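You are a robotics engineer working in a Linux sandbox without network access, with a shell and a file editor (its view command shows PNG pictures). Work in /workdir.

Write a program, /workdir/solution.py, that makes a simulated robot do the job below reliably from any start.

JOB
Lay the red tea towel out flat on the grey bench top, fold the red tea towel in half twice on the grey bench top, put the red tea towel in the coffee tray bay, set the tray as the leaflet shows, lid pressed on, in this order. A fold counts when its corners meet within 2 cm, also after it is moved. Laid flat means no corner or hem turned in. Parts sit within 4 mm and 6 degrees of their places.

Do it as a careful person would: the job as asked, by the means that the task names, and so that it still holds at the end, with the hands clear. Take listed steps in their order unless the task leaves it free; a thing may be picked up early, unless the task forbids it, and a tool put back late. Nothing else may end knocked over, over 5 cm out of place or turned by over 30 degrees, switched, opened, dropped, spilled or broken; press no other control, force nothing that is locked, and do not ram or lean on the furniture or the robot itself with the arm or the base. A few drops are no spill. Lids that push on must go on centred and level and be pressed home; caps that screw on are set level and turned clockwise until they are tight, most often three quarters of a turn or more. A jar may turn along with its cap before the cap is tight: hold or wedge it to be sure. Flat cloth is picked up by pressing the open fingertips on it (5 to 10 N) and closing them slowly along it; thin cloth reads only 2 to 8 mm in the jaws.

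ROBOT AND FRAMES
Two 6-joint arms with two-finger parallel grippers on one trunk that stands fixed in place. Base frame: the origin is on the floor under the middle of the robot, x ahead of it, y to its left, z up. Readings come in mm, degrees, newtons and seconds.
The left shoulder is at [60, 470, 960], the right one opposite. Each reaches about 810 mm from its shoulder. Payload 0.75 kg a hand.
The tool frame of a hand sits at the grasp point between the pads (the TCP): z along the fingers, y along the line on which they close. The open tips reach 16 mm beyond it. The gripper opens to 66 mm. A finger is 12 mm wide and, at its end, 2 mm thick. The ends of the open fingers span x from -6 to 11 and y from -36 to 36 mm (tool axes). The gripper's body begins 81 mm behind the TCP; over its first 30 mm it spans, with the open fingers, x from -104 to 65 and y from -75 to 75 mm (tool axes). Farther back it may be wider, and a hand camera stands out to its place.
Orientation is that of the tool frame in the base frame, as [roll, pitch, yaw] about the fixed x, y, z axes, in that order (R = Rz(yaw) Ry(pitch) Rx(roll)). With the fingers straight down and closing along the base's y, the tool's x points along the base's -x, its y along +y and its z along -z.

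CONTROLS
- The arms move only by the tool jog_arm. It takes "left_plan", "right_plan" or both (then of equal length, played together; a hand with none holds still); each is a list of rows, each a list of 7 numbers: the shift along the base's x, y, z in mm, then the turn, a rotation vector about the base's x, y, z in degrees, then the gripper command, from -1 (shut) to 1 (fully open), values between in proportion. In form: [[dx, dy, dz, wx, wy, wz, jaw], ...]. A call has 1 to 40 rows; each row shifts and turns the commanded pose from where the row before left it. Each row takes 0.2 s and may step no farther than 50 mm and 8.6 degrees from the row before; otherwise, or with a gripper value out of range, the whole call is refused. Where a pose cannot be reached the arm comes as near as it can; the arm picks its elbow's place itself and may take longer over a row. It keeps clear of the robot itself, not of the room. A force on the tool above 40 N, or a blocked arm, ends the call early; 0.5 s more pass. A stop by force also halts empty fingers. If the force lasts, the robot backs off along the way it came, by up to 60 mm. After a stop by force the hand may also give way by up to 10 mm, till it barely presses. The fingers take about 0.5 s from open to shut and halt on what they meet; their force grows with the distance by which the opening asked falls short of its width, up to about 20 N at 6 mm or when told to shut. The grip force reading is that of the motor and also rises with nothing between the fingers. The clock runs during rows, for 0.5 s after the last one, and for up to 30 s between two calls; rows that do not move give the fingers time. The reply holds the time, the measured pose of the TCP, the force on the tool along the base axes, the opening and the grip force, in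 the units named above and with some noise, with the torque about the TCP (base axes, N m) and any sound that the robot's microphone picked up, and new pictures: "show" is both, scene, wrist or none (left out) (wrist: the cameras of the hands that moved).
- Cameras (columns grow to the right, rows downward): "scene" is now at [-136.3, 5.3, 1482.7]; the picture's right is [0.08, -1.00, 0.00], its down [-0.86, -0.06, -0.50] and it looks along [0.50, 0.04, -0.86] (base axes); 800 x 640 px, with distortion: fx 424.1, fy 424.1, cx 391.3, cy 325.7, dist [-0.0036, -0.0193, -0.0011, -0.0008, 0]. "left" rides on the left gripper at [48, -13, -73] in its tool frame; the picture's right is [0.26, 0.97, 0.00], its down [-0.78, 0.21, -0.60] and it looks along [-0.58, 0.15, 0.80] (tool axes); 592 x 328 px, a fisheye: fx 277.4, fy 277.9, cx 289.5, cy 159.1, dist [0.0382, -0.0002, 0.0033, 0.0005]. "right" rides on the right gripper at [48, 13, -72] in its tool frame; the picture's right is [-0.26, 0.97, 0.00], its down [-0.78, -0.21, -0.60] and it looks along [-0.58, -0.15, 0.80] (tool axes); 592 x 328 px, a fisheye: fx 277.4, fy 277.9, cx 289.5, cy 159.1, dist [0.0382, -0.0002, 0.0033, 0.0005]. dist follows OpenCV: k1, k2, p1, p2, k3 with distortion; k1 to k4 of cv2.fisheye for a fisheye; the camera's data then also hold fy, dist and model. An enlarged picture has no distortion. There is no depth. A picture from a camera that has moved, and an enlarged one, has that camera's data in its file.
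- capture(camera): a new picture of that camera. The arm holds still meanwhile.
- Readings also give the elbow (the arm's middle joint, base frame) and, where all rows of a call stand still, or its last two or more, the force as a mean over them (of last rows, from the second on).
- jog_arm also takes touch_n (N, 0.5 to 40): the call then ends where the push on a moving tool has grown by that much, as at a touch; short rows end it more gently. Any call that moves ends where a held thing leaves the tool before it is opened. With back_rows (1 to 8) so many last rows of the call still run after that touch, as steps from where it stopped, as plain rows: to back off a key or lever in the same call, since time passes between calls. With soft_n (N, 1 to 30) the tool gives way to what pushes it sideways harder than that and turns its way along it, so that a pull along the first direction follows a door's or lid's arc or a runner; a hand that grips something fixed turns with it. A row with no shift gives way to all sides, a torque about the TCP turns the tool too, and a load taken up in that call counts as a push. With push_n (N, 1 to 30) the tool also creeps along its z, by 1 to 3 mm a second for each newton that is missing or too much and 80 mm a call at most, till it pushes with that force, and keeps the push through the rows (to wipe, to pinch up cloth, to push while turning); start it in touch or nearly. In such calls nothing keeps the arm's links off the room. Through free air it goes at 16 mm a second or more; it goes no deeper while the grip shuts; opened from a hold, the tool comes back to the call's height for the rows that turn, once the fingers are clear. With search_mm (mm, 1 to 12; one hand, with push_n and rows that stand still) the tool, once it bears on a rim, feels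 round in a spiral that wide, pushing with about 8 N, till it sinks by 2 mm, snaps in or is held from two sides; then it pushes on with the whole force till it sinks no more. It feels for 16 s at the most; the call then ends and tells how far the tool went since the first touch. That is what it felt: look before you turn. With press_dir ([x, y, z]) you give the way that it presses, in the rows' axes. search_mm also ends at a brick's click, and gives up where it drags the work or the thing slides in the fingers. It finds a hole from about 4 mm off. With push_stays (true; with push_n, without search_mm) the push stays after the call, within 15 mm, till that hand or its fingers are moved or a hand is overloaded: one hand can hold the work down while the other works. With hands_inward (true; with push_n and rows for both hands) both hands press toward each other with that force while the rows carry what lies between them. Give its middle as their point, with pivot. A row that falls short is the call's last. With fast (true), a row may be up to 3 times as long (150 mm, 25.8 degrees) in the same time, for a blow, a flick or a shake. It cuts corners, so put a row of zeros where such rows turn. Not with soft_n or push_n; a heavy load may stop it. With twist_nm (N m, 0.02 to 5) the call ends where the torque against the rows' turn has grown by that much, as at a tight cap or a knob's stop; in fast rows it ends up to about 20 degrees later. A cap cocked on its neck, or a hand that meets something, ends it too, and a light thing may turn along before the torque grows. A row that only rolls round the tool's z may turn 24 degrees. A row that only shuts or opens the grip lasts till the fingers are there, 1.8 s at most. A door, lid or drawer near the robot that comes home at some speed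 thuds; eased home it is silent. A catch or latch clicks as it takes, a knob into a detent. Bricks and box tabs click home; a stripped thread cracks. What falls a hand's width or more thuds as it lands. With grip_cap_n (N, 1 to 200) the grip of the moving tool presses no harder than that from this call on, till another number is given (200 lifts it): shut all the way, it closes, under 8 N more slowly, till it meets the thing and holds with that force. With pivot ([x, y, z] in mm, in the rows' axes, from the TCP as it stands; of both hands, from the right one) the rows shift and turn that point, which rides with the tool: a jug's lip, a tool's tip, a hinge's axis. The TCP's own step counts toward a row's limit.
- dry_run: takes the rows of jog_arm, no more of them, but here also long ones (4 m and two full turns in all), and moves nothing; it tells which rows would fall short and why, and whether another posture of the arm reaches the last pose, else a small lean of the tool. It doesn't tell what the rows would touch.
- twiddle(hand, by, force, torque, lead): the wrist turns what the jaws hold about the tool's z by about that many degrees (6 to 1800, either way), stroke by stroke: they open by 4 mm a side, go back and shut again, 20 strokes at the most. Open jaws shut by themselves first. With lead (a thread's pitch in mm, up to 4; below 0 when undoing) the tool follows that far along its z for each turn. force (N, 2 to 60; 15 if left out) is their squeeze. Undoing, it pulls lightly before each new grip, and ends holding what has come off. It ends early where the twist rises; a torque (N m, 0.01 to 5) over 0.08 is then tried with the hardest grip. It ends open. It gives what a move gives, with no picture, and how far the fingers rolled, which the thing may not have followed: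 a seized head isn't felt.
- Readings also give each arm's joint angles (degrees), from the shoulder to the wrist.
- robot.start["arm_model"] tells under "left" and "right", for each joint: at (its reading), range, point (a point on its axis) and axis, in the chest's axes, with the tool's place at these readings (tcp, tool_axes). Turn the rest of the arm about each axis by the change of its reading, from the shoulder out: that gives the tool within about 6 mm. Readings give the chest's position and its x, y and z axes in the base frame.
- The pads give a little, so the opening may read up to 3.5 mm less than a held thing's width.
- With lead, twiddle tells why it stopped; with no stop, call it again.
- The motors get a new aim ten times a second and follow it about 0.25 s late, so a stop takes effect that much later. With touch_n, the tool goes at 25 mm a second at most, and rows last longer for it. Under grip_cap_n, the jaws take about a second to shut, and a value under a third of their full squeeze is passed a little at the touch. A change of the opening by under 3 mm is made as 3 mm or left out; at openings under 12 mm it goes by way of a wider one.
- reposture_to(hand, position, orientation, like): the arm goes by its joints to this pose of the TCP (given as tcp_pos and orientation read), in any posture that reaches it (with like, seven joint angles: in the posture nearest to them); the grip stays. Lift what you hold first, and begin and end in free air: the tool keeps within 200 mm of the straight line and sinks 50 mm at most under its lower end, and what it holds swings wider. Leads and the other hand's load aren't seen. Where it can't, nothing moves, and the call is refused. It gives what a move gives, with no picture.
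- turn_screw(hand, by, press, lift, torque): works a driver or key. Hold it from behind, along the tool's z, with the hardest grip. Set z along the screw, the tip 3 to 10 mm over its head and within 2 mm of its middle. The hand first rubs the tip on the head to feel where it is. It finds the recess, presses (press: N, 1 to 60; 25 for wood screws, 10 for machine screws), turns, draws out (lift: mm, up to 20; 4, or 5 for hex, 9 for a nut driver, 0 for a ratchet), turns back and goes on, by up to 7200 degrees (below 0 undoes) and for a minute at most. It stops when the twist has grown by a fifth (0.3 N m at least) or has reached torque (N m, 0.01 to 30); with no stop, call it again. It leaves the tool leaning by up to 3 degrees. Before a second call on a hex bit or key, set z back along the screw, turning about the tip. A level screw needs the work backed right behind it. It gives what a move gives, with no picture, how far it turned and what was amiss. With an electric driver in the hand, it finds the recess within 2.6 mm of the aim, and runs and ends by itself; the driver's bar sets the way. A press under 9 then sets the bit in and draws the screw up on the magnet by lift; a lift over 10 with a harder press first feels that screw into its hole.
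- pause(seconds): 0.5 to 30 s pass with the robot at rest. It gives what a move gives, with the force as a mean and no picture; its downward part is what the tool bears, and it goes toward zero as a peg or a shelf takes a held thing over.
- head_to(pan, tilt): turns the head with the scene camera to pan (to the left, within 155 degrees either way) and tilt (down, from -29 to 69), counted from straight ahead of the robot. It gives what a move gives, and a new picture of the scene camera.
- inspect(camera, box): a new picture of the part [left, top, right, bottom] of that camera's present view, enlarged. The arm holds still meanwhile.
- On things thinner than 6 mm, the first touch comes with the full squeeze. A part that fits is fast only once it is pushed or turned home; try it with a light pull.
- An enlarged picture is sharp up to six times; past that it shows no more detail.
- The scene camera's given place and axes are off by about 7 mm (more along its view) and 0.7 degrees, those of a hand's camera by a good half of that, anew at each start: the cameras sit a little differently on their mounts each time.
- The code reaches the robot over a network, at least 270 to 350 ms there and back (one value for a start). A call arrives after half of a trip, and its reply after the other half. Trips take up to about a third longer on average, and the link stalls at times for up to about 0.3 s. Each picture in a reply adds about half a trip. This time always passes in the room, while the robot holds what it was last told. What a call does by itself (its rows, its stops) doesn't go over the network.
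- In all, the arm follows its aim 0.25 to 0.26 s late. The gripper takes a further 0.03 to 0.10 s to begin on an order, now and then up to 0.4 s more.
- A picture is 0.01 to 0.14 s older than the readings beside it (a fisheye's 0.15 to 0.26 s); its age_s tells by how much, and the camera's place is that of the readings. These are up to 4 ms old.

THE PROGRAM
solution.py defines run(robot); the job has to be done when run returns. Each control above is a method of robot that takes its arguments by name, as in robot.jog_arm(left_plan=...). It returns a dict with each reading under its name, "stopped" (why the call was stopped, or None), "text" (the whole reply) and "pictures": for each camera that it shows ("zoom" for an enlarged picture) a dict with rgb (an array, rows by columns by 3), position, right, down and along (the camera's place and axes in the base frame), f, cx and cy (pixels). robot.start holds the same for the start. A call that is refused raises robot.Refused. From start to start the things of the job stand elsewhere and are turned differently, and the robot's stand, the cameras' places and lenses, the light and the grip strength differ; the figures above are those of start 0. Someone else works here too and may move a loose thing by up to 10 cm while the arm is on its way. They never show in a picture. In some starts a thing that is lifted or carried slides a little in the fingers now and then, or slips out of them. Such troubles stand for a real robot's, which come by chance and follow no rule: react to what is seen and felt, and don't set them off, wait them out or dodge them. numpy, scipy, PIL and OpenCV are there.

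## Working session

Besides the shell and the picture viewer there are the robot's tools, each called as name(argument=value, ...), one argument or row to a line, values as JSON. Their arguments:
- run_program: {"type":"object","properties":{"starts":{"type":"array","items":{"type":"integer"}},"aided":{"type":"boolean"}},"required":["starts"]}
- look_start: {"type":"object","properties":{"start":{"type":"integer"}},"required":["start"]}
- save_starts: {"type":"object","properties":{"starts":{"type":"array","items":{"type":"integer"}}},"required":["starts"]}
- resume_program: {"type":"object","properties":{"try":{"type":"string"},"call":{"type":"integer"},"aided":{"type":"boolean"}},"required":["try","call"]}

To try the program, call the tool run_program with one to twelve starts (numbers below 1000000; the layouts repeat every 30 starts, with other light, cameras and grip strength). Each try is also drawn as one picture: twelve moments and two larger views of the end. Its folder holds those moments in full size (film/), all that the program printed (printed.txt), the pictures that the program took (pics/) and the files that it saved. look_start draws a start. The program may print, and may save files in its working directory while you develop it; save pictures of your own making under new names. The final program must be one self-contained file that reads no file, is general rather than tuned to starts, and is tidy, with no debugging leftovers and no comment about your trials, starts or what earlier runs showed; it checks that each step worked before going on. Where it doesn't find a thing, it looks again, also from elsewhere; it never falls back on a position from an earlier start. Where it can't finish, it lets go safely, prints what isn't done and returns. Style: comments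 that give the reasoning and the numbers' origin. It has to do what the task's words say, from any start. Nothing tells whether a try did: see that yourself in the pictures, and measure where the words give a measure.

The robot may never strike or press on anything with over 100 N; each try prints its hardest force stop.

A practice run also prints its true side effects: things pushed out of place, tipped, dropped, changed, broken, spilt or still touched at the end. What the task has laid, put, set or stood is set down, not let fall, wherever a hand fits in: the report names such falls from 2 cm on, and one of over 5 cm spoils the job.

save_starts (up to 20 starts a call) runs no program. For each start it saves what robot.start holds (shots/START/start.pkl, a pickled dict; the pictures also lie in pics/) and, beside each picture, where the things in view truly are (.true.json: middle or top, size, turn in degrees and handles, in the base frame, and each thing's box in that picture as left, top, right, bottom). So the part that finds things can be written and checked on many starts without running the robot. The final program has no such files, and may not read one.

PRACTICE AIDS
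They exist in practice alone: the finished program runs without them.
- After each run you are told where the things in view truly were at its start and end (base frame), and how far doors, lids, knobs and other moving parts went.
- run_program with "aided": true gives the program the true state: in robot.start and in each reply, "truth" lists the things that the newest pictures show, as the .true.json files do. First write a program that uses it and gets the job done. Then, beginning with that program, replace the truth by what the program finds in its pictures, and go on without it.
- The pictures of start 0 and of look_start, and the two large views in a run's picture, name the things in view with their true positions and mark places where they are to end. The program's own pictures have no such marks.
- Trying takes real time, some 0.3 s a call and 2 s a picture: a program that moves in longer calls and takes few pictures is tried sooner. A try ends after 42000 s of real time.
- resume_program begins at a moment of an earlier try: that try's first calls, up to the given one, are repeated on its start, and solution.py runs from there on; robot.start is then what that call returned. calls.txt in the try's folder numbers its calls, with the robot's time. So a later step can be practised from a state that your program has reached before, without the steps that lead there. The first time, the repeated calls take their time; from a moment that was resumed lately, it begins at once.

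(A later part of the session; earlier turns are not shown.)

```bash
cd /workdir; for s in 48 42 51 52; do echo "## $s"; grep -v "not in sight" runs/170_start$s/log.txt | head -16 | cut -c1-170; done; echo; sed -n '/STOWED/,$p' runs/170_start41/log.txt | cut -c1-200
```

```text
## 48
scene [427.5 -98.8  -0.3 -15.1] 0.63
leaflet 0.52
site [427.5 -98.8  -0.3] [ 642.8 -181.4   -1.2] 0.5 edge 205 aside 545 near 297 middle 0
   STOP 12 stopped in row 13 (left hand): the torque grew by the amount asked; the commanded pose is now the me
     l shift [0. 0.] level -0.6 z 745
     HOLD l a0 d47 w 4.1 f 20
41   catch r [ 337.2   48.1 1186.6] len 153 w 8.5 true d [111. 138. 185. 192.]
   STOP 42 stopped in row 30 (right hand): the held thing left the tool; the commanded pose is now the measured
49   tray w 9.2
   tray 0.63 [423.9 429.6  -4.2]
   tray seen [423.9 429.6  -4.2]
   widths [0.0]
65 UNDONE t=148 the towel left the fingers 
     l shift [0. 0.] level 8.7 z 753
     HOLD l a0 d47 w 16.0 f 19 (24 -8 -2)
   STOP 87 stopped in row 10 (left hand): the held thing left the tool; the commanded pose is now the measured 
## 42
scene [443.6   7.5   0.2   1.6] 0.69
leaflet 0.53
site [443.6   7.5   0.2] [661.5 -71.5  -0.5] 0.5 edge 221 aside 545 near 297 middle 79
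   STOP 12 stopped in row 15 (left hand): the torque grew by the amount asked; the commanded pose is now the me
     l shift [0. 0.] level 0.8 z 741
     HOLD l a0 d47 w 2.2 f 12 (-21 52 -27) (40 22 -23)
42   catch r [ 311.5   -4.4 1173.8] len 298 w 0.8 true d [ 43. 149. 266. 300.]
50   tray w 6.2
   tray 0.77 [444.8 558.1   3.1]
   tray seen [444.8 558.1   3.1]
   widths [0.3]
66 UNDONE t=149 the towel left the fingers 
   STOP 80 stopped in row 13 (left hand): the torque grew by the amount asked; the commanded pose is now the me
     l shift [0. 0.] level -0.5 z 746
     HOLD l a0 d47 w 3.9 f 31 (58 -6 9) (-14 -7 -9)
110   catch r [ 306.2   36.5 1129.5] len 227 w 1.7 true d [ 96. 128. 164. 234.]
## 51
scene [394.8  -9.7  -0.9  -1.2] 0.74
leaflet 0.47
site [394.8  -9.7  -0.9] [ 618.  -108.7   -2.8] 0.5 edge 219 aside 545 near 296 middle 62
   STOP 12 stopped in row 14 (left hand): the torque grew by the amount asked; the commanded pose is now the me
     l shift [0. 0.] level 0.2 z 745
     HOLD l a0 d47 w 5.5 f 24
39   catch r [ 355.2   19.2 1238.2] len 103 w 1.9 true d [ 79. 101. 110. 125.]
   STOP 40 stopped in row 13 (right hand): the held thing left the tool; the commanded pose is now the measured
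47   tray w 5.9
   tray 0.64 [383.9 515.6  -5. ]
   tray seen [383.9 515.6  -5. ]
   widths [0.0]
63 UNDONE t=138 the towel left the fingers 
   STOP 77 stopped in row 12 (left hand): the torque grew by the amount asked; the commanded pose is now the me
     l shift [0. 0.] level -1.7 z 748
     HOLD l a0 d47 w 2.6 f 33 (-32 38 -30)
## 52
scene [445.5   8.8   0.5  -6.8] 0.70
leaflet 0.44
site [445.5   8.8   0.5] [667.3 -70.8  -0.2] 0.5 edge 223 aside 545 near 297 middle 81
   STOP 12 stopped in row 10 (left hand): the torque grew by the amount asked; the commanded pose is now the me
     l shift [0. 0.] level -2.6 z 742
     HOLD l a0 d47 w 2.1 f 22 (-47 -19 -26)
41   catch r [ 355.   -17.  1163.7] len 220 w 1.9 true d [ 63. 147. 214. 232.]
   STOP 42 stopped in row 16 (right hand): the held thing left the tool; the commanded pose is now the measured
49   tray w 6.1
   tray 0.78 [443.  558.7   0.7]
   tray seen [443.  558.7   0.7]
   widths [0.0]
65 UNDONE t=140 the towel left the fingers 
   STOP 79 stopped in row 6 (left hand): the torque grew by the amount asked; the commanded pose is now the mea
     l shift [0. 0.] level -5.7 z 747
     HOLD l a0 d47 w 3.8 f 7

337 STOWED 692.3
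341   tray w 5.7
   tray 0.80 [441.6 187.8   0.8]
   tray seen [441.6 187.8   0.8]
351   tray w 5.7
   tray 0.79 [445.6   6.1   0.1]
   tray seen [445.6   6.1   0.1]
   tray 0.80 [446.1   7.    0.1]
scene [446.1   6.9   0.    0. ] 0.79
leaflet 0.50
   plan cost [1.4 1.7 0.5 0.6 0.5 0.5]
363 sugar pot ===== t=747 wh0.76 wh0.64 su0.56 bl0.55 mi0.53 bl0.50 li0.32
   seen 0.61 [-4.4  0.9  3.8  1.2 -1.4]
   plan [17.6 20.  47.  62.2]
   first 0.47 [-1.6  8.   5.1  2.1  0.1] [-2.8 -0.2 -4.8  0.  -0.2  0.2]
   second 0.48 [-1.1  0.6 -0.4 -1.4  1. ]
   at grip [-0.1  1.   0.3]
373 gripped 771.8 r p [ 478.6 -246.4  800.5] F [0.  0.1 4.2] w 48.9 31.1
   sight 0.33 [ 1.7 -6.3  0.9] [0.7 1.  0.5]
   sight 0.28 [ 1.9 -6.   0.9] [0.5 0.9 0.3]
   hand 0.54 scene 0.30 [ 0.5 -0.2 -1.1 -0.2  0.2] [-1.5 -0.8 -1.1  0.1  0.5]
      true [ 0.6 -2.  22.5]  tilt 1 1 ERR [-0.6  0.9  2.2]
388   down 1.1 25:1.5 20:0.6 16:0.4 12:1.3 9:2.7 9:0.8 7:0.8 3:0.2 1:0.4
   tray 0.77 [446.1   7.    0.1]
   seen 0.66 [-0.4 -0.1  2.5 -0.3  0.2]
394 lid ===== t=810 wh0.75 wh0.62 bl0.55 mi0.52 bl0.51 li0.32
   seen 0.17 [ 0.9  0.5 -0.6  0.9  1.1]
   plan [17.6 20.  67.5 62.3]
   first 0.43 [ 0.2  5.5 -6.4 -0.3  0.7] [-2.8 -0.2 -4.8  0.  -0.2  0.2]
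   second 0.38 [-0.4  1.   0.8  2.3  1.6]
   at grip [-0.8 -0.6 -0.9]
407 gripped 837.2 r p [440.5 -50.2 767.3] F [ 0.5 -0.2  0.9] w 0.0 23.8
   VAIN
   tray 0.78 [446.    7.    0.1]
   seen 0.17 [-0.2 -2.1 -0.6  4.7 -1.3]
413 lid ===== t=846 wh0.76 wh0.62 bl0.55 mi0.52 bl0.51 li0.32
   SWEEP (0.5474033355712891, array([ 205.4, -332. ,  785.1,  -37.5,   -0.8]))
   plan [-19.3  40.  143.5  62.3]
    424 right hand out of reach, approached as far as the arm can: row 20 (row 20: the arm would meet the robot's body; short by 9.0 mm and 0.0 degr
   first 0.18 [38.3 -6.5  9.4  0.9  1.5] [-2.8 -0.2 -4.8  0.  -0.2  0.2]
   VAIN
   tray 0.78 [446.1   7.    0.1]
   seen 0.17 [ 0.4 -0.7 -1.2  4.8 -1.3]
430 lid ===== t=889 wh0.74 wh0.62 bl0.54 mi0.53 bl0.51 li0.32
   SWEEP (0.4360588490962982, array([370. , -47.7, 779.3,  -6.3,   3.9]))
   plan [17.6 20.  73.7 62.3]
   first 0.42 [ -3.5   5.8 -11.    1.5  -1.2] [-2.8 -0.2 -4.8  0.  -0.2  0.2]
   second 0.39 [-1.6 -0.9  2.7  1.3 -4.3]
   at grip [ 0.5 -1.9  0.8]
450 gripped 936.5 r p [362.6 -52.8 773.2] F [0.  1.  0.7] w 0.0 24.7
   VAIN
   tray 0.78 [446.   7.   0.]
   seen 0.17 [-1.1  2.7  0.1  5.8 -2.6]
456 lid ===== t=945 wh0.76 wh0.61 bl0.54 mi0.52 bl0.52 li0.34
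   SWEEP None
468 lid ===== t=983 wh0.76 wh0.61 bl0.55 bl0.54 mi0.53 li0.34
   seen 0.20 [ 2.  -0.6 -2.   1.1 -0. ]
   plan [17.6 20.  73.8 62.3]
   first 0.43 [ 0.8  5.5 -6.6  0.6  0.6] [-2.5 -1.1 -4.9  0.1 -0.1  0.1]
   second 0.39 [-1.1  0.7  1.8  0.5  0.9]
   at grip [-0.8 -3.  -0.1]
481 gripped 1007.9 r p [363.1 -52.2 769.5] F [-1.  -1.6  1.6] w 0.0 23.8
   VAIN
   tray 0.78 [445.9   6.9   0.1]
   seen 0.18 [-0.3 -3.   0.1  9.9 -5. ]
487 lid ===== t=1017 wh0.76 wh0.61 bl0.55 bl0.53 mi0.51 li0.31
   seen 0.17 [ 0.7 -0.3 -0.9  0.7  0.6]
   plan [17.6 20.  67.5 62.3]
   first 0.42 [ 0.2  5.4 -8.6 -0.8  0.8] [-2.8 -1.  -3.4  0.1 -0.2  0.5]
   second 0.37 [-0.9  0.9  1.6  0.6  0.2]
   at grip [1.7 1.6 2.8]
500 gripped 1045.1 r p [440.9 -47.4 770.3] F [-4.9 -4.8  1.3] w 0.0 24.5
   VAIN
   tray 0.78 [445.9   6.9   0.1]
   seen 0.18 [-0.7 -0.3 -0.3  7.9 -2. ]
506 lid ===== t=1054 wh0.76 wh0.60 bl0.54 mi0.54 bl0.53 li0.32
   seen 0.16 [-6.1  2.8 -0.2  0.2  6.4]
   plan [ 16.8  20.  148.5  62.3]
   first 0.29 [ 12.2  11.4 -12.7  10.9   1.5] [ 1.3 -4.2  6.3  0.2 -0.1  0.8]
   second 0.27 [-1.5  0.4  2.3  5.5  4.3]
   at grip [0.  2.7 5.2]
516 gripped 1077.9 r p [ 374.  -122.4  765.1] F [-2.3 -1.5  2. ] w 0.0 24.0
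   VAIN
   tray 0.78 [445.9   6.8   0.1]
   seen 0.19 [ 0.1 -3.4 -0.5  8.9 -7.7]
```

```bash
cd /workdir; cat dev/crock.py
```

```text
# ---------------------------------------------------------------------------
# Setting the tray
# ---------------------------------------------------------------------------

# How far below its top the fingertips reach on each shape, its width there, and the opening that clears it.
GRIPS = {CUP: (25, 53, 66), POT: (25, 50, 66), FLASK: (23, 38, 60), LID: (12, 18, 40)}
TRAY_VIEW = -18, 50     # the head's pan and tilt that take in tray, board and leaflet


def hand_balls(width):
    """Balls (x, y, z, radius) in tool axes that cover the fingers, the body, the camera and its housing."""
    fingers = [(4, side * (width / 2 + out), z, r) for side in (-1, 1)
               for out, z, r in ((1, 12, 4), (3, -4, 7), (7, -25, 11), (14, -50, 16))]
    return vec(*fingers, (0, 50, -100, 26), (0, -50, -100, 26), (52, 13, -78, 18), (-85, 0, -115, 32), (-45, 0, -110, 28))


def clearance(arm, p, R, width, items, leaflet):
    """The least gap between the hand and the crockery, the leaflet, or the robot's own platform and turntable."""
    balls = hand_balls(width)
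    centres = p + balls[:, :3] @ R.T
    sheet = (centres - at_height(leaflet, BENCH)) @ about_z(leaflet[2])
    gaps = [np.maximum(centres[:, 0] - PLATFORM[0], centres[:, 2] - PLATFORM[1]),
            np.hypot(*(centres - arm.shoulder)[:, :2].T) - 125,
            np.maximum(sheet @ np.cross(LEAFLET_SLOPE, vec(0, 1, 0)), abs(sheet[:, 1]) - 210)]
    for item in items:
        above = (centres - item.top) @ item.axis
        aside = np.linalg.norm(np.cross(centres - item.top, item.axis), axis=1) - item.shape.radius
        gaps.append(np.where(above > 0, np.hypot(above, aside.clip(0)), aside))
    return float((np.min(gaps, 0) - balls[:, 3]).min())


def grip_pose(item, side, lean):
    """The fingers on either side of a thing's top, leaning toward the camera's side so that it looks straight in."""
    R = turn(np.cross(UP, item.axis), item.tilt) @ leaning(down(side), toward(side), lean)
    half = GRIPS[item.shape][0] / 2
    return item.top - half * item.axis - R @ (TIPS - vec(0, 0, half)), R


def plan_grip(arm, item, goal, others, leaflet):
    """One lean for both taking and setting down, and the camera's side for each, leaving the most room."""
    def choices(thing, lean, width):
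        for off in (-100, -80, -60, -40, -20, 20, 40, 60, 80, 100):
            side = arm.bearing(thing.top) + off
            p, R = grip_pose(thing, side, lean)
            if all(arm.reaches(p + shift, R) for shift in (25 * toward(side - off), 70 * UP)):
                yield min(clearance(arm, p, R, width, others, leaflet), 9) - 0.01 * abs(off), side, off
    _, width, opening = GRIPS[item.shape]
    plans = [(take + put - 0.05 * abs(lean - 20) - (a * b < 0), lean, first, second)
             for lean in range(0, 41, 5) for puts in [list(choices(goal, lean, width + 9))]
             for take, first, a in choices(item, lean, opening) for put, second, b in puts]
    L('   plan',np.array(max(plans)) if plans else None) #D
    return max(plans)[1:] if plans else None


def take(arm, item, side, lean):
    """Grip a piece of crockery. Returns it in tool axes, or None if it was not there or not caught."""
    _, width, opening = GRIPS[item.shape]
    p, R = grip_pose(item, side, lean)
    high = 65 * item.axis + 10 * toward(side)
    arm.move(*travel(arm, p + high, R, 900), width=FULL_WIDTH, step=45)
    arm.calibrate()
    edges = Edges(arm.look())
    poses = item.pose + lattice(range(-39, 40, 3), range(-39, 40, 3), (-10, 0, 10), [0], [0])
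    first = max((Item(item.kind, pose).fitted(edges, [2, 2, 4, 3, 3], 1) for pose in peaks(item.shape.score(edges), poses, 5, 4, 2)),
                key=lambda found: found.score)
    L('   first %.2f'%first.score,first.pose-item.pose,arm.camera_error); show(edges.view,first) #D
    if first.score < 0.25 or dist(first.top, item.top) > 35:
        return None
    # The hand's true lean is some degrees off its reading, so the thing seems to drift as the hand comes down.
    # Two looks measure that drift and tell where it will end.
    p, before = p + first.top - item.top, arm.p
    low = 27 if item.shape is LID else 33
    arm.settle(p + low * item.axis, R, within=2.5, step=12, width=opening)
    edges = Edges(arm.look())
    second = first.fitted(edges, [2.5, 2.5, 2.5, 3, 3], 3)
    L('   second %.2f'%second.score,second.pose-first.pose); show(edges.view,second) #D
    if second.score < 0.25:
        return None
    drift = np.clip(flat(second.top - first.top) / ((before - arm.p) @ item.axis), -0.1, 0.1)
    p = p + second.top - first.top + low * drift
    arm.settle(p + (low - 5) * item.axis, R, within=1.5, tries=2, step=8)
    if arm.go(p, R, step=6, touch_n=12)["stopped"] and arm.p[2] > p[2] + 6:
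        arm.go(arm.p + 50 * UP, step=12)
        return None
    L('   at grip',arm.p-p) #D
    arm.grip(width + 4)
    arm.grip(0)
    st(arm,'gripped') #D
    if abs(arm.width - width) > 6:
        arm.grip(opening)
        arm.go(arm.p + 50 * UP, step=12)
        return None
    return [(item.top - grip_pose(item, side, lean)[0]) @ R, item.axis @ R]


class Sight:
    """Where a hand truly is among the things that the scene camera has mapped."""

    def __init__(self, arm):
        self.arm, self.offset, self.twist = arm, np.zeros(3), np.eye(3)
        self.sure = False

    p = property(lambda self: self.arm.p + self.offset)
    R = property(lambda self: self.twist @ self.arm.R)

    def _true(self, view):
        view = copy.copy(view)
        view.position, view.axes = self.p + self.twist @ (view.position - self.arm.p), self.twist @ view.axes
        return view

    def look(self, curves, centre):
        """Take a picture, match mapped curves to it, and return it with the camera's true pose."""
        taken = self.arm.look()
        edges = Edges(self._true(taken))
        doubt = vec(2, 2, 2, 0.6, 0.6, 0.6) if self.sure else vec(10, 10, 7, 2.5, 2.5, 2.5)

        def score(errors, blur):
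            spin = Rotation.from_rotvec(errors[:, 3:], degrees=True).as_matrix()
            moved = (curves - centre) @ spin.swapaxes(1, 2)[:, None] + centre + errors[:, None, None, :3]
            return edges.support(moved, blur) - 0.003 * ((errors / doubt) ** 2).sum(1)
        best = max((refine(score, np.zeros(6), doubt * reach, 8 * reach if not self.sure else 2) for reach in (0.25, 0.5, 1, 1, 1.5)[:2 if self.sure else 5]),
                   key=lambda r: r[1])
        for _ in range(5):
            best = max(best, refine(score, best[0], np.minimum(doubt, (2, 2, 5, 2, 2, 0.7)), 2), key=lambda r: r[1])
        error, merit = best
        back = Rotation.from_rotvec(-error[3:], degrees=True).as_matrix()
        self.offset, self.twist = centre + back @ (self.p - centre - error[:3]) - self.arm.p, back @ self.twist
        self.sure, edges.view = merit > 0.19, self._true(taken)
        L('   sight %.2f'%merit,self.offset,rotation_vector(self.twist)) #D
        return edges

    def go(self, p, R, **how):
        self.arm.settle(p - self.offset, self.twist.T @ R, **how)


def lower(sight, foot, seat, entry):
    """Let a held piece down until it bears, and return how high its foot then is above the seat.

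    Shoulder and elbow stick whenever they reverse, so they only ever go on down; the wrist steers."""
    arm, idle = sight.arm, 0.0
    for _ in range(30):
        error = seat - sight.p - sight.R @ foot
        height, before = -error[2], arm.p[2]
        aside = 0.8 * flat(error) * (height > entry - 3)
        drop = 0 if height < entry + 7 and np.linalg.norm(aside) > 1 else 4
        lever = arm.R @ (foot + vec(0, 0, HAND))
        spin = np.cross(lever, aside) / (lever @ lever)
        arm.rows([[*(np.cross(spin, HAND * arm.R[:, 2]) - drop * UP), *np.degrees(spin), arm.jaw]] + still(arm, 1))
        sunk = before - arm.p[2]
        idle = 0 if sunk > 3 or height > entry + 5 else max(0, idle + drop - sunk)
        _t.append('%.0f:%.1f'%(height,np.linalg.norm(error[:2]))) #D
        if idle > (5 if height < 3.5 else 9 if height > entry - 2 else 14) or arm.force[2] > 18:
            break
    arm.slack[1], arm.strain[1] = 1, np.degrees(idle / dist(arm.p, arm.shoulder))
    return (sight.p + sight.R @ foot - seat)[2]


def put(bot, sight, held, goal, side, lean, tray, others):
    """Carry the held piece over its place, line it up by both cameras, and lower it in. False if it was lost."""
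    arm, shape = sight.arm, goal.shape
    width = GRIPS[shape][1]
    p, R = grip_pose(goal, side, lean)
    over = p[2] + max([TRAY_RIM] + [other.top[2] for other in others]) + 16 - goal.foot[2]
    arm.move(*travel(arm, at_height(p, over), R, over), step=22, twist=6)
    inside = [other for other in others if min(dist(ring, other.foot) for ring in placed(RINGS, tray)) < 10]
    free = [edges for ring, edges in zip(RINGS, RING_EDGES) if all(dist(placed(ring, tray), other.foot) > 30 for other in inside)]
    curves = np.concatenate([placed(np.concatenate([TRAY_WALLS, TRAY_FOOT, *free]), tray)]
                            + [other.shape.outline(other.pose[None], sight.p + 80 * UP)[0] for other in inside])
    entry = 7 if shape is LID else RING_TOP - TRAY_FLOOR
    top, axis = held
    for attempt in range(7):
        if arm.width < width - 8:
            L('LOST') #D
            return False
        edges = sight.look(curves, goal.foot)
        item = goal.moved(sight.p + sight.R @ top, sight.R @ axis)
        g=item.pose #D
        item = max((item.fitted(edges, reach * vec(2.5, 2.5, 2.5, 3, 3)) for reach in (1, 2.5)), key=lambda one: one.score)
        show(edges.view,item,curves); h=item #D
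        if attempt:
            aside = item.fitted(Edges(bot.zoom(item.top - 20 * UP, 110)), [1.2, 1.2, 1.2, 2, 2], 3)
            item = Item(item.kind, (item.pose + aside.pose) / 2)
            L('   hand %.2f scene %.2f'%(h.score,aside.score),h.pose-g,aside.pose-h.pose); tr(bot,item,goal) #D
        top, axis = (item.top - sight.p) @ sight.R, item.axis @ sight.R
        R = turn(np.cross(item.axis, UP), item.tilt) @ sight.R
        p = goal.top - R @ top
        if not attempt:
            sight.go(at_height(p, sight.p[2]), R, tries=1, step=12)
        if not attempt or item.tilt > 1.5 or dist(item.foot, goal.foot) > 4:
            sight.go(p + (entry + 16) * UP, R, within=3, tries=2, step=12)
        if attempt:
            height = lower(sight, top - shape.height * axis, goal.foot + 2.2 * (attempt > 2) * toward(90 * attempt), entry)
            L(_n[0],'  down %.1f'%height,' '.join(_t)); _t.clear(); #D
            if height < (5.5 if shape is LID else 5):
                break
            arm.move((arm.p + 28 * UP, None), (arm.p + 18 * UP, None), step=8)
            sight.sure = attempt % 2 == 1 or shape is LID
    arm.grip(width + 10)
    arm.go(arm.p + (30 if shape is LID else 60) * UP, step=12)
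    return True


def press_lid(sight, goal):
    """Press the knob with the shut fingertips: 25 N seat any lid, and the joints' friction takes about 7 more."""
    arm, R = sight.arm, sight.R
    arm.grip(0)
    tip = min((vec(x, 0, TIP) for x in (0, 8)), key=lambda tip: (R @ tip)[2])
    sight.go(goal.top - R @ tip + 14 * UP, R, within=3, tries=2, step=8)
    lower(sight, tip, goal.top, 2)
    L('   touch',' '.join(_t),arm.force); _t.clear() #D
    for _ in range(12):
        if not arm.load(-5 * UP + 0.8 * flat(goal.top - sight.p - sight.R @ tip)) or arm.force[2] > 33.5:
            break
    L('   press',sight.p+sight.R@tip-goal.top,arm.force) #D
    arm.move((arm.p, None), (arm.p + 50 * UP, None), step=12)


def stand_clear(arm):
    p = vec(300, 700 * arm.side, 1040)
    arm.move(*travel(arm, p, down(arm.bearing(p) + 90 * np.sign(wrap(heading(arm.R[:, 0]) - arm.bearing(arm.p)))), 930), step=48, twist=8.4)


def find_tray(bot, near):
    """The tray's pose, or None. An empty tray scores about 0.7, and chance edges 0.2."""
    edges = Edges(bot.zoom(at_height(near, RING_TOP), 290))
    tray, merit = search(edges, TRAY_EDGES, near + lattice(range(-112, 113, 7), range(-112, 113, 7), range(-12, 13, 3)), [4, 4, 1.5])
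    L('   tray %.2f'%merit,tray) #D
    return tray if merit > 0.3 else None


def calibrate_scene(bot, tray):
    """Put the scene camera right along its view, where its error is largest, by the tray's known size."""
    if tray is None:
        return None
    edges = Edges(bot.zoom(at_height(tray, RING_TOP), 260))
    ray = unit(at_height(tray, RING_TOP) - edges.view.position)

    def score(poses, blur):
        return edges.support(placed(TRAY_EDGES, poses[:, :3]) - poses[:, 3, None, None, None] * ray, blur)
    pose, merit = max((refine(score, [*tray, 0], [5, 5, 1, 12]) for _ in range(3)), key=lambda r: r[1])
    L('scene',pose,'%.2f'%merit) #D
    if merit < 0.4:
        return None
    bot.scene_error[:3] += pose[3] * ray @ edges.view.axes
    return pose[:3]


def place_of(kind, ring, tray):
    """A piece as it is to stand in a ring; the lid's plug goes 7.8 mm into the pot."""
    height = SHAPES[kind].height + (POT.height - 7.8) * (kind == "lid")
    return Item(kind, [*placed(RINGS[ring] + height * UP, tray), 0, 0])


def sweep(arm, tray, kind):
    """Look for a piece from above with the hand's camera, for when others hide it from the head."""
    found = []
    for spot in tray[:2] + vec((-90, -290), (110, -290), (110, -420), (-90, -420), (0, -110)):
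        side = arm.bearing(spot) + 60
        R = leaning(down(side), toward(side), 36)
        arm.move(*travel(arm, at_height(spot, 900) - 48 * R[:, 0] + 72 * R[:, 2], R, 900), width=FULL_WIDTH, step=45)
        found += [item for item in survey(arm.look(), spot, (150, 150), [kind]) if item.score > 0.35]
    return found


def move_piece(bot, sight, item, goal, others, tray, leaflet):
    """Move one piece to its place. Tells whether the hand got hold of it."""
    plan = plan_grip(sight.arm, item, goal, others, leaflet)
    held = plan and take(sight.arm, item, plan[1], plan[0])
    if held and put(bot, sight, held, goal, plan[2], plan[0], tray, others) and goal.shape is LID:
        press_lid(sight, goal)
    stand_clear(sight.arm)
    return bool(held)


def seen_near(bot, guess):
    """The piece that the head sees close to where one is expected, or None."""
    edges = Edges(bot.zoom(guess.top - 20 * UP, 110))
    found = guess.fitted(edges, [3, 3, 1.5, 4, 4], 4)
    L('   seen %.2f'%found.score,found.pose-guess.pose); show(edges.view,found) #D
    return found if found.score > 0.3 and looks_like(guess.kind, edges.view, found.top) else None


def sits(item, goal, eye):
    """Within the job's 4 mm and 6 degrees, less what the picture may be off. It says little about depth, so the
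    line of sight is followed to the right height; a piece that stands on its ring is 10 mm too high."""
    if item is None or item.tilt > 5 or item.top[2] > goal.top[2] + 8:
        return False
    return dist(eye + (item.top - eye) * (goal.top - eye)[2] / (item.top - eye)[2], goal.top) < 3.6


def apart(items, spots, by):
    return [item for item in items if all(dist(item.top, spot) > by for spot in spots)]


def set_piece(bot, site, sight, step, before):
    """Carry out one step of the leaflet, (kind, ring), until the head sees the piece in its place."""
    kind, item, vain = step[0], None, []
    for attempt in range(7):
        goal, done = place_of(*step, site.tray), [place_of(*earlier, site.tray) for earlier in before]
        middle, taken = site.tray[:2] + (20, -250), [piece.top for piece in done]
        loose = apart(survey(bot.zoom(at_height(middle, 780), 300), middle, (290, 250), SHAPES), taken, 20)
        L(_n[0],kind,'===== t=%d'%bot.clock,' '.join('%s%.2f'%(i.kind[:2],i.score) for i in loose)) #D
        if item is None:
            item = min((one for one in apart(loose, vain, 20) if one.kind == kind),
                       key=lambda one: dist(one.top, goal.top) + 1000 * (one.score < 0.35), default=None)
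            item = item and (seen_near(bot, item) or item)
        if item is None:
            item = max(apart(sweep(sight.arm, site.tray, kind), taken + vain, 30), key=lambda one: one.score, default=None)
            L('   SWEEP',item and (item.score,item.pose)) #D
        if item is None:
            vain = []
            stand_clear(sight.arm)
            continue
        sight.sure = kind == "lid" and attempt == 0     # the hand was there a moment ago with the pot
        others = [other for other in apart(loose, [item.top], 25) if other.score > 0.35] + done
        if not move_piece(bot, sight, item, goal, others, site.tray, site.leaflet):
            vain.append(item.top)
            L('   VAIN') #D
        site.tray = look_for(bot, "the tray", *TRAY_VIEW, lambda: find_tray(bot, site.tray))
        goal = place_of(*step, site.tray)
        item = seen_near(bot, goal)
        item and tr(bot,item,goal) #D
        if sits(item, goal, bot.scene.position):
            return
    raise Undone("the " + kind + " is not in its place")


def set_tray(bot, site):
    """The leaflet's steps fill the rings from the far end, with the lid straight after the pot."""
    stand_clear(bot.right)
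    site.tray = look_for(bot, "the tray", *TRAY_VIEW, lambda: calibrate_scene(bot, find_tray(bot, site.tray)))
    kinds = look_for(bot, "the leaflet's plan", *TRAY_VIEW, site.read_plan)
    steps = [(kind, ring) for ring, kind in enumerate(kinds)]
    steps.insert(kinds.index("sugar pot") + 1, ("lid", kinds.index("sugar pot")))
    sight = Sight(bot.right)
    for count, step in enumerate(steps):
        set_piece(bot, site, sight, step, steps[:count])
    L('ALL DONE',bot.clock) #D
    [seen_near(bot,place_of(*s,site.tray)) for s in steps] #D
```

```bash
cd /workdir; cat dev/things.py dev/fit.py; ls runs/170_start41 | head -60; ls runs/170_start41/pics | grep -E "^(36|39|41|42|43|44|45|46)" | grep png | tr '\n' ' '
```

```text
# ---------------------------------------------------------------------------
# Finding the tray, the leaflet and the crockery
# ---------------------------------------------------------------------------

BENCH = 740.0
PLATFORM = 200, 835     # the front edge and the top of what the robot stands on
# The tray in its own axes (x across it, y toward the bay), measured in enlarged pictures.
TRAY_FLOOR, TRAY_RIM, RING_TOP = 745.5, 770.0, 756.0
RINGS = vec(*[(x, y, TRAY_FLOOR) for x in (77.4, 0, -77.4) for y in (-56, -134)])
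BAY, BAY_HALF = vec(0, 84, TRAY_FLOOR), vec(123, 96)
TRAY_WALLS = np.concatenate([box(-128, -185, 128, 185, TRAY_RIM, 3), box(-123, -180, 123, 180, TRAY_RIM, 3),
                             *[line((-120, y, 766), (120, y, 766), 2) for y in (-12, -18)]])
TRAY_FOOT = np.concatenate([box(-123, -180, 123, 180, TRAY_FLOOR, 3),
                            *[line((-120, y, TRAY_FLOOR), (120, y, TRAY_FLOOR), 2) for y in (-12, -18)]])
RING_EDGES = np.array([np.concatenate([circle(at_height(ring, RING_TOP), r) for r in (25.3, 30.6)]) for ring in RINGS])
TRAY_EDGES = np.concatenate([TRAY_WALLS, *RING_EDGES])
# The leaflet is 420 by 300 mm and leans back by 29 degrees. Its plan of the tray is drawn at 0.245 of life size.
LEAFLET_SLOPE = axis_of(vec(28.8, 0))
SHAPES = {"blue cup": CUP, "white cup": CUP, "sugar pot": POT, "milk flask": FLASK, "lid": LID}
FOR_RINGS = ["sugar pot", "milk flask", "blue cup", "blue cup", "white cup", "white cup"]


def standing(edges, curves):
    return lambda poses, blur: edges.support(placed(curves, poses), blur)


def search(edges, curves, poses, spread):
    """The best pose of a standing thing, and its score."""
    starts = peaks(standing(edges, curves[::2]), poses, 20, 4, 4)
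    return max((refine(standing(edges, curves), start, spread) for start in starts), key=lambda r: r[1])


def on_leaflet(points):
    return BENCH * UP + points[..., :1] * LEAFLET_SLOPE + points[..., 1:2] * vec(0, 1, 0)


def on_plan(points):
    return on_leaflet(vec(66, -151.5, 0) + 0.245 * points)


LEAFLET_EDGES = np.concatenate([on_leaflet(box(0, -209, 301, 209, 0, 4)), on_leaflet(box(7, -200, 271, 200, 0, 2)),
                                on_plan(box(-128, -185, 128, 185, 0, 2))])


def colours(view, points):
    """The picture's colours at some points, as fractions of the grey of bench and paper."""
    image = cv2.GaussianBlur(view.rgb.astype(np.float32), (0, 0), 2) + 1
    pixels = image[::4, ::4].reshape(-1, 3)
    paleness = pixels.min(1)
    grey = np.median(pixels[paleness > np.percentile(paleness, 75)], 0)
    u, v = np.moveaxis(np.clip(view.pixel(points), 0, vec(*image.shape[1::-1]) - 1).astype(int), -1, 0)
    return image[v, u] / grey


def looks_like(kind, view, tops):
    """Whether the colour just inside a vessel's mouth, or on the lid's knob, suits a kind of thing."""
    aside = {CUP: 18, POT: 18, FLASK: 9, LID: 4}[SHAPES[kind]] * unit(np.cross(UP, np.reshape(tops, (-1, 3)).mean(0) - view.position))
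    seen = colours(view, np.stack([tops + aside, tops - aside]))
    r, g, b = np.moveaxis(seen.min(0) if kind == "milk flask" else seen.mean(0), -1, 0)
    plain = (b < 1.5 * r) & (r < 1.35 * b)
    return {"blue cup": b >= 1.5 * r, "white cup": plain & (g > 0.42), "sugar pot": plain & (g <= 0.42),
            "milk flask": (b < 0.5 * g) & (r < 1.45 * g), "lid": (r > 1.25 * b) & (b > 0.45 * g)}[kind]


def read_leaflet(view, leaflet):
    """What the plan shows in each ring, or None. Taking the best match for all six at once allows for one being hidden."""
    plan = np.concatenate([on_plan(box(-128, -185, 128, 185, 0, 2)), *[on_plan(circle(ring, 23)) for ring in RINGS]])
    pose = refine(standing(Edges(view), plan), leaflet, [3, 3, 0.3])[0]
    seen = np.log(colours(view, placed(on_plan(RINGS), pose)))
    printed = {"sugar pot": (0.57, 0.43, 0.29), "milk flask": (0.59, 0.48, 0.24),
               "blue cup": (0.22, 0.27, 0.42), "white cup": (0.72, 0.7, 0.65)}
    cost = np.array([[min(np.linalg.norm(c - np.log(printed[kind])), 0.8) for c in seen] for kind in FOR_RINGS])
    kinds, rings = linear_sum_assignment(cost)
    L('   plan cost',cost[kinds,rings]*10) #D
    return [FOR_RINGS[k] for k in np.argsort(rings)] if (cost[kinds, rings] > 0.45).sum() <= 1 else None


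class Item:
    """A piece of crockery: the middle of its top and the direction of its axis."""

    def __init__(self, kind, pose, score=0.0):
        self.kind, self.shape, self.pose, self.score = kind, SHAPES[kind], np.asarray(pose, float), score
        self.top, self.axis = self.pose[:3], axis_of(self.pose[3:])
        self.foot = self.top - self.shape.height * self.axis
        self.tilt = float(np.linalg.norm(self.pose[3:]))

    def fitted(self, edges, spread, tries=2):
        return Item(self.kind, *max((refine(self.shape.score(edges), self.pose, spread) for _ in range(tries)),
                                    key=lambda r: r[1]))

    def moved(self, top, axis):
        return Item(self.kind, [*top, *tilt_of(axis)], self.score)


def survey(view, middle, half, kinds):
    """The pieces of crockery that stand or lean within a rectangle on the bench."""
    edges = Edges(view)
    spots = lattice(*[np.arange(m - h, m + h, 4) for m, h in zip(middle, half)])
    tilts = [vec(0, 0)] + [18 * toward(a)[:2] for a in range(0, 360, 45)]
    found = []
    for kind in kinds:
        shape = SHAPES[kind]
        tops = np.column_stack([spots, np.full(len(spots), TRAY_FLOOR + shape.height)])
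        tops = tops[looks_like(kind, view, tops)]
        if len(tops):
            poses = np.vstack([np.column_stack([tops, np.tile(tilt, (len(tops), 1))]) for tilt in tilts])
            found += [Item(kind, pose).fitted(edges, [3, 3, 3, 6, 6], 1) for pose in peaks(shape.score(edges), poses, 12, 6, 2)]
    items = []
    for item in sorted(found, key=lambda item: -item.score):
        taken = [other for other in items if other.kind == item.kind]
        if (item.score > 0.28 and item.tilt < 38 and len(taken) < max(1, FOR_RINGS.count(item.kind))
                and all(dist(item.top, other.top) > 25 for other in items) and looks_like(item.kind, view, item.top)):
            items.append(item)
    return items
# ---------------------------------------------------------------------------
# Fitting outlines of known shapes to pictures
# ---------------------------------------------------------------------------

RANDOM = np.random.default_rng(0)


class Edges:
    """The thin colour edges of a picture, sorted into eight directions."""

    def __init__(self, view):
        self.view = view
        image = cv2.GaussianBlur(np.log(view.rgb.astype(np.float32) + 25), (0, 0), 1.1)
        gx, gy = (cv2.Sobel(image, cv2.CV_32F, dx, 1 - dx) / 8 for dx in (1, 0))
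        even, odd = (gx * gx - gy * gy).sum(2), 2 * (gx * gy).sum(2)
        strength, normal = (even * even + odd * odd) ** 0.25, np.arctan2(odd, even) / 2
        v, u = np.indices(strength.shape, np.float32)
        beside = [cv2.remap(strength, u + s * np.cos(normal), v + s * np.sin(normal), cv2.INTER_LINEAR) for s in (1, -1)]
        grain = 2 * np.percentile(strength, 40) + 0.002
        weight = (strength >= np.maximum(*beside)) * np.clip((strength - grain) / (strength + 0.015), 0, 1)
        self.layers = [weight * np.clip(1.7 - abs((normal * 8 / np.pi - k) % 8 - 4), 0, 1) for k in range(8)]
        self.blurred = {}

    def support(self, chains, blur, hidden=False):
        """For each set of curves, how well its points lie on edges that run their way, 0 to 1."""
        if blur not in self.blurred:
            self.blurred[blur] = np.vstack([np.minimum(cv2.GaussianBlur(layer.astype(np.float32), (0, 0), blur) * 2.5 * blur, 1)
                                            for layer in self.layers])
        rows, columns = self.view.rgb.shape[:2]
        uv = self.view.pixel(chains).astype(np.float32)
        way = np.gradient(uv, axis=-2)
        layer = np.round(np.arctan2(way[..., 1], way[..., 0]) * 8 / np.pi) % 8
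        inside = (uv > 2).all(-1) & (uv < (columns - 3, rows - 3)).all(-1) & np.logical_not(hidden)
        u, v = (a.reshape(len(a), -1) for a in (uv[..., 0], uv[..., 1] + rows * layer))
        found = cv2.remap(self.blurred[blur], u, v, cv2.INTER_LINEAR)
        return np.where(inside.reshape(found.shape), found, 0.15).mean(1)


def refine(score, guess, spread, blur=4):
    """The parameters that score best near a guess, and their score.

    Each round draws new ones along the steps that paid in the last, on ever less blurred edges."""
    guess, spread = np.asarray(guess, float), np.asarray(spread, float)
    mean, scatter = np.zeros(len(guess)), np.eye(len(guess))
    rounds = [b for b in (8, 4, 2, 2, 1, 1) if b <= blur for _ in range(len(guess))]
    for i, blur in enumerate(rounds):
        draws = RANDOM.multivariate_normal(mean, scatter, 120 if i else 1000)
        merit = score(guess + draws * spread, blur) - 0.003 * (draws * draws).sum(1)
        steps = draws[np.argsort(-merit)[:15]] - mean
        mean, scatter = mean + steps.mean(0), 0.8 * steps.T @ steps / len(steps) + 0.25 * scatter
    found = guess + mean * spread
    return found, float(score(found[None], 1)[0])


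def axis_of(tilt):
    """The direction that leans from the upright by the given degrees toward x and y."""
    angle = np.radians(np.linalg.norm(tilt, axis=-1, keepdims=True)) + 1e-9
    return np.concatenate([np.radians(tilt) * np.sin(angle) / angle, np.cos(angle)], -1)


def tilt_of(axis):
    return unit(axis[:2]) * np.degrees(np.arccos(np.clip(axis[2], -1, 1)))


class Shape:
    """A turned thing, described by (radius, depth below its top) in mm.

    From the side, `circles` show whole, `skirts` by their near half and `sides`, stretches of the profile,
    where the line of sight grazes them. From close above, the circles and the `deep` ones are all that shows."""

    def __init__(self, height, circles, skirts, sides, deep=()):
        self.height, self.circles, self.skirts, self.sides, self.deep = height, circles, skirts, sides, list(deep)
        self.radius = max(r for r, _ in circles + self.deep)

    def outline(self, poses, eye):
        """Its curves as seen from `eye`, for poses (top x, y, z, tilt toward x, y)."""
        top, axis = poses[:, :3], axis_of(poses[:, 3:])
        above = ((eye - top) * axis).sum(1, keepdims=True)
        facing = eye - top - above * axis
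        aside = np.linalg.norm(facing, axis=1, keepdims=True) + 1e-6
        facing = facing / aside
        t = np.linspace(0.05, 0.95, 10)
        if eye[2] < 1200:
            curves = [(r, depth, 2 * np.pi * (t + k) / 3) for r, depth in self.circles + self.deep for k in range(3)]
        else:
            curves = [(r, depth, np.pi * (t + k)) for r, depth in self.circles for k in range(2)]
            curves += [(r, depth, (2 * t - 1) * np.arccos(np.minimum(r / aside, 0.9))) for r, depth in self.skirts]
            for (r0, d0), (r1, d1) in self.sides:
                r, depth = r0 + t * (r1 - r0), d0 + t * (d1 - d0)
                grazing = np.arccos(np.clip((r - (r1 - r0) / (d1 - d0) * (above + depth)) / aside, -1, 1))
                curves += [(r, depth, grazing), (r, depth, -grazing)]
        local = np.stack([np.stack(np.broadcast_arrays(r * np.cos(a), r * np.sin(a), 0 * aside - depth), -1)
                          for r, depth, a in curves], 1)
        return top[:, None, None] + local @ np.stack([facing, np.cross(axis, facing), axis], 1)[:, None]

    def score(self, edges):
        eye, (outer, _), (inner, _) = edges.view.position, *self.circles

        def merit(poses, blur):
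            """Deeper curves get no credit where they pass behind the rim, whose strong edges would draw them."""
            curves, top, axis = self.outline(poses, eye), poses[:, None, None, :3], axis_of(poses[:, None, None, 3:])
            depth, above = ((top - curves) * axis).sum(-1), ((eye - top) * axis).sum(-1)
            crossing = np.linalg.norm(eye + (curves - eye) * (above / (above + depth))[..., None] - top, axis=-1)
            return edges.support(curves, blur, (depth > 5) & (inner - 1.2 < crossing) & (crossing < outer + 1.2))
        return merit


# Profiles measured in enlarged pictures.
CUP = Shape(58, [(26.9, 0.5), (23.9, 0.4)], [(23.7, 57.5)], [((26.9, 1), (23.6, 55))], [(20.7, 54)])
POT = Shape(62, [(25.3, 0.4), (22.5, 0.4)], [(23.9, 61)], [((25.3, 1), (24.3, 59))], [(21.3, 58)])
FLASK = Shape(75, [(18.6, 0.5), (15.7, 0.3)], [(23.1, 73.8)], [((16.6, 16), (24.3, 39)), ((24.3, 39), (23.6, 72))],
              [(20.5, 71), (24.3, 39)])
LID = Shape(29, [(8.8, 0.3), (26, 16)], [(26.3, 21.2), (9.1, 15), (23.3, 27.8)], [((9.1, 2), (9.1, 15))])


def line(a, b, pieces=1):
    """A straight edge as curves of ten points each."""
    return np.linspace(a, b, 10 * pieces + 2)[1:-1].reshape(pieces, 10, -1)


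def box(x0, y0, x1, y1, z, pieces=2):
    corners = vec((x0, y0, z), (x1, y0, z), (x1, y1, z), (x0, y1, z))
    return np.concatenate([line(a, b, pieces) for a, b in zip(corners, np.roll(corners, 1, 0))])


def circle(centre, radius):
    a = np.radians(np.arange(0, 360, 18)).reshape(2, 10)
    return centre + radius * np.stack([np.cos(a), np.sin(a), 0 * a], -1)


def placed(points, poses):
    """Points of a thing that stands on the bench, for poses (x, y, heading)."""
    poses = np.asarray(poses, float)
    x, y, a = (poses[..., k].reshape(poses.shape[:-1] + (1,) * (np.ndim(points) - 1)) for k in range(3))
    c, s, (px, py, pz) = np.cos(np.radians(a)), np.sin(np.radians(a)), np.moveaxis(np.asarray(points, float), -1, 0)
    return np.stack([x + c * px - s * py, y + s * px + c * py, pz + 0 * x], -1)


def peaks(score, poses, apart, count, blur):
    """The best of many poses, no two of them nearer than `apart`."""
    merit = np.concatenate([score(part, blur) for part in np.array_split(poses, len(poses) // 3000 + 1)])
    found = []
    while len(found) < count and merit.max() > 0:
        found.append(poses[np.argmax(merit)])
        merit[np.hypot(*(poses - found[-1])[:, :2].T) < apart] = 0
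    return found


def lattice(*ranges):
    return np.stack(np.meshgrid(*ranges), -1).reshape(-1, len(ranges)).astype(float)
calls.txt
check228.pkl
check290.pkl
check331.pkl
check337.pkl
dbg006_364.jpg
dbg007_367.jpg
dbg008_369.jpg
dbg009_375.jpg
dbg010_378.jpg
dbg011_393.jpg
dbg012_395.jpg
dbg013_398.jpg
dbg014_402.jpg
dbg015_412.jpg
dbg016_426.jpg
dbg017_429.jpg
dbg018_443.jpg
dbg019_445.jpg
dbg020_455.jpg
dbg021_469.jpg
dbg022_472.jpg
dbg023_476.jpg
dbg024_486.jpg
dbg025_488.jpg
dbg026_491.jpg
dbg027_495.jpg
dbg028_505.jpg
dbg029_507.jpg
dbg030_510.jpg
dbg031_512.jpg
dbg032_521.jpg
film
film.png
log.txt
pics
printed.txt
solution.py
362_zoom.png 368_scene.png 369_zoom.png 398_zoom.png 411_right.png 417_right.png 420_right.png 421_zoom.png 435_zoom.png 436_zoom.png 437_zoom.png 438_zoom.png 440_right.png 441_right.png 445_right.png 455_zoom.png 456_zoom.png 457_zoom.png 459_right.png 461_right.png 463_right.png 465_right.png 468_right.png 
```

```bash
cd /workdir/runs/170_start41; ls pics | grep png | tail -75 | tr '\n' ' '; sed -n '355,397p' calls.txt | cut -c1-100 | grep -E "inspect|head|capture"
```

```text
374_left.png 376_left.png 377_zoom.png 388_zoom.png 398_zoom.png 400_scene.png 401_zoom.png 402_zoom.png 403_scene.png 404_zoom.png 405_zoom.png 406_zoom.png 408_right.png 409_right.png 411_right.png 417_right.png 420_right.png 421_zoom.png 435_zoom.png 436_zoom.png 437_zoom.png 438_zoom.png 440_right.png 441_right.png 445_right.png 455_zoom.png 456_zoom.png 457_zoom.png 459_right.png 461_right.png 463_right.png 465_right.png 468_right.png 470_right.png 471_right.png 473_zoom.png 474_zoom.png 475_zoom.png 477_right.png 479_right.png 481_right.png 483_right.png 485_right.png 488_right.png 489_right.png 491_right.png 500_zoom.png 501_zoom.png 502_zoom.png 504_right.png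 506_right.png 508_right.png 510_right.png 513_right.png 515_zoom.png 516_zoom.png 518_right.png 519_right.png 523_right.png 532_zoom.png 533_zoom.png 534_zoom.png 535_zoom.png 538_right.png 539_right.png 543_right.png 552_zoom.png 553_zoom.png 554_zoom.png 555_zoom.png 557_right.png 558_right.png 560_right.png 568_zoom.png 570_zoom.png 356 741.3 s inspect
358 747.0 s head_to
359 747.5 s inspect
360 749.0 s inspect
361 750.2 s capture
362 751.4 s inspect
363 752.1 s inspect
364 756.7 s inspect
366 762.4 s capture
367 762.9 s capture
369 765.3 s capture
375 777.4 s capture
378 784.6 s capture
379 787.5 s inspect
392 810.4 s inspect
393 811.8 s inspect
394 812.8 s inspect
395 817.5 s inspect
397 824.5 s capture
```

```bash
cd /workdir/runs/170_start41; python3 -c "
import cv2,numpy as np
a=cv2.imread('pics/437_zoom.png'); b=cv2.imread('pics/461_right.png'); c=cv2.imread('pics/463_right.png')
r=np.vstack([b,c])[:a.shape[0]]; r=np.pad(r,((0,a.shape[0]-r.shape[0]),(0,0),(0,0)))
cv2.imwrite('/workdir/tmp/m.png',np.hstack([a,r]))"
```

```text
(no output)
```

View /workdir/tmp/m.png

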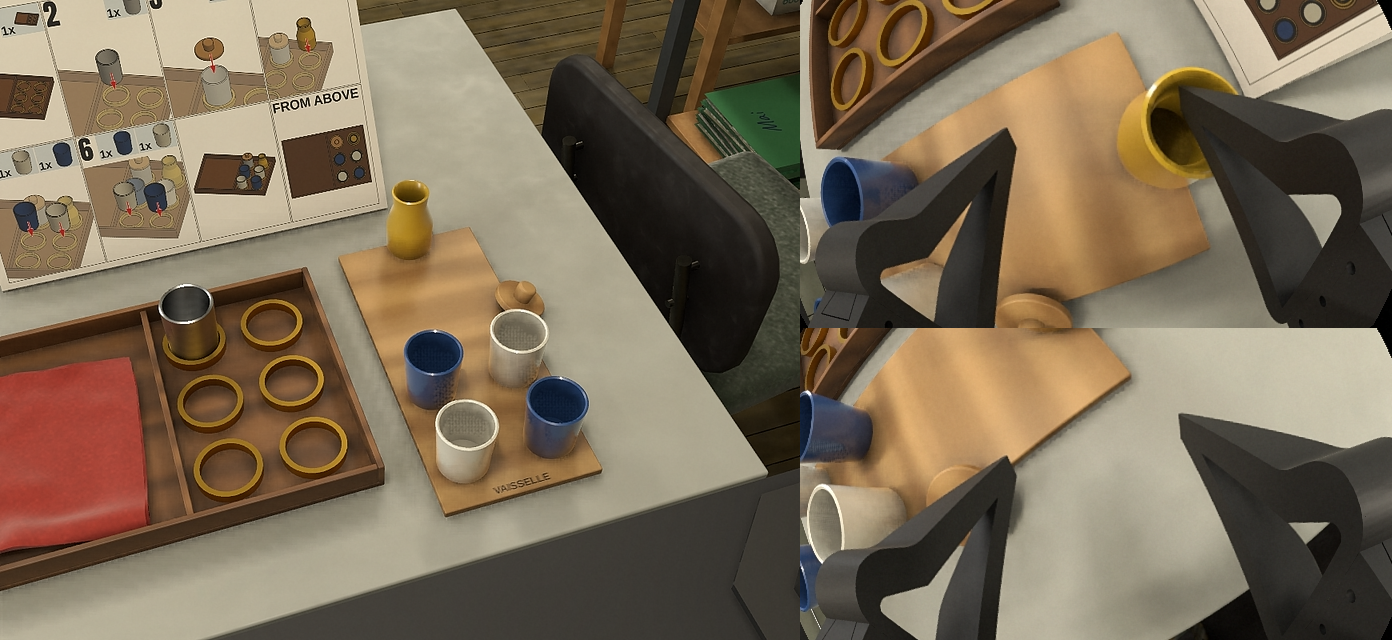

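```bash
cd /workdir; ls runs/170_start41/pics | grep -E "^437"; cat runs/170_start41/pics/437_zoom.json | head -c 600; echo; grep -l "lid =====" runs/*/log.txt | wc -l; grep -h "lid =====" runs/1[3-7]*/log.txt | grep -o "li0\.[0-9]*" | sort | uniq -c | tr '\n' ' '; ls tmp/*.py | tr '\n' ' '
```

```text
437_zoom.json
437_zoom.png
{"position": [-128.7, -25.4, 1495.8], "right": [-0.3082, -0.9513, 0.0], "down": [-0.7288, 0.2362, -0.6427], "along": [0.6114, -0.1981, -0.7662], "f": 999.9, "cx": 376.2, "cy": 345.3, "age_s": 0.025}
38
```

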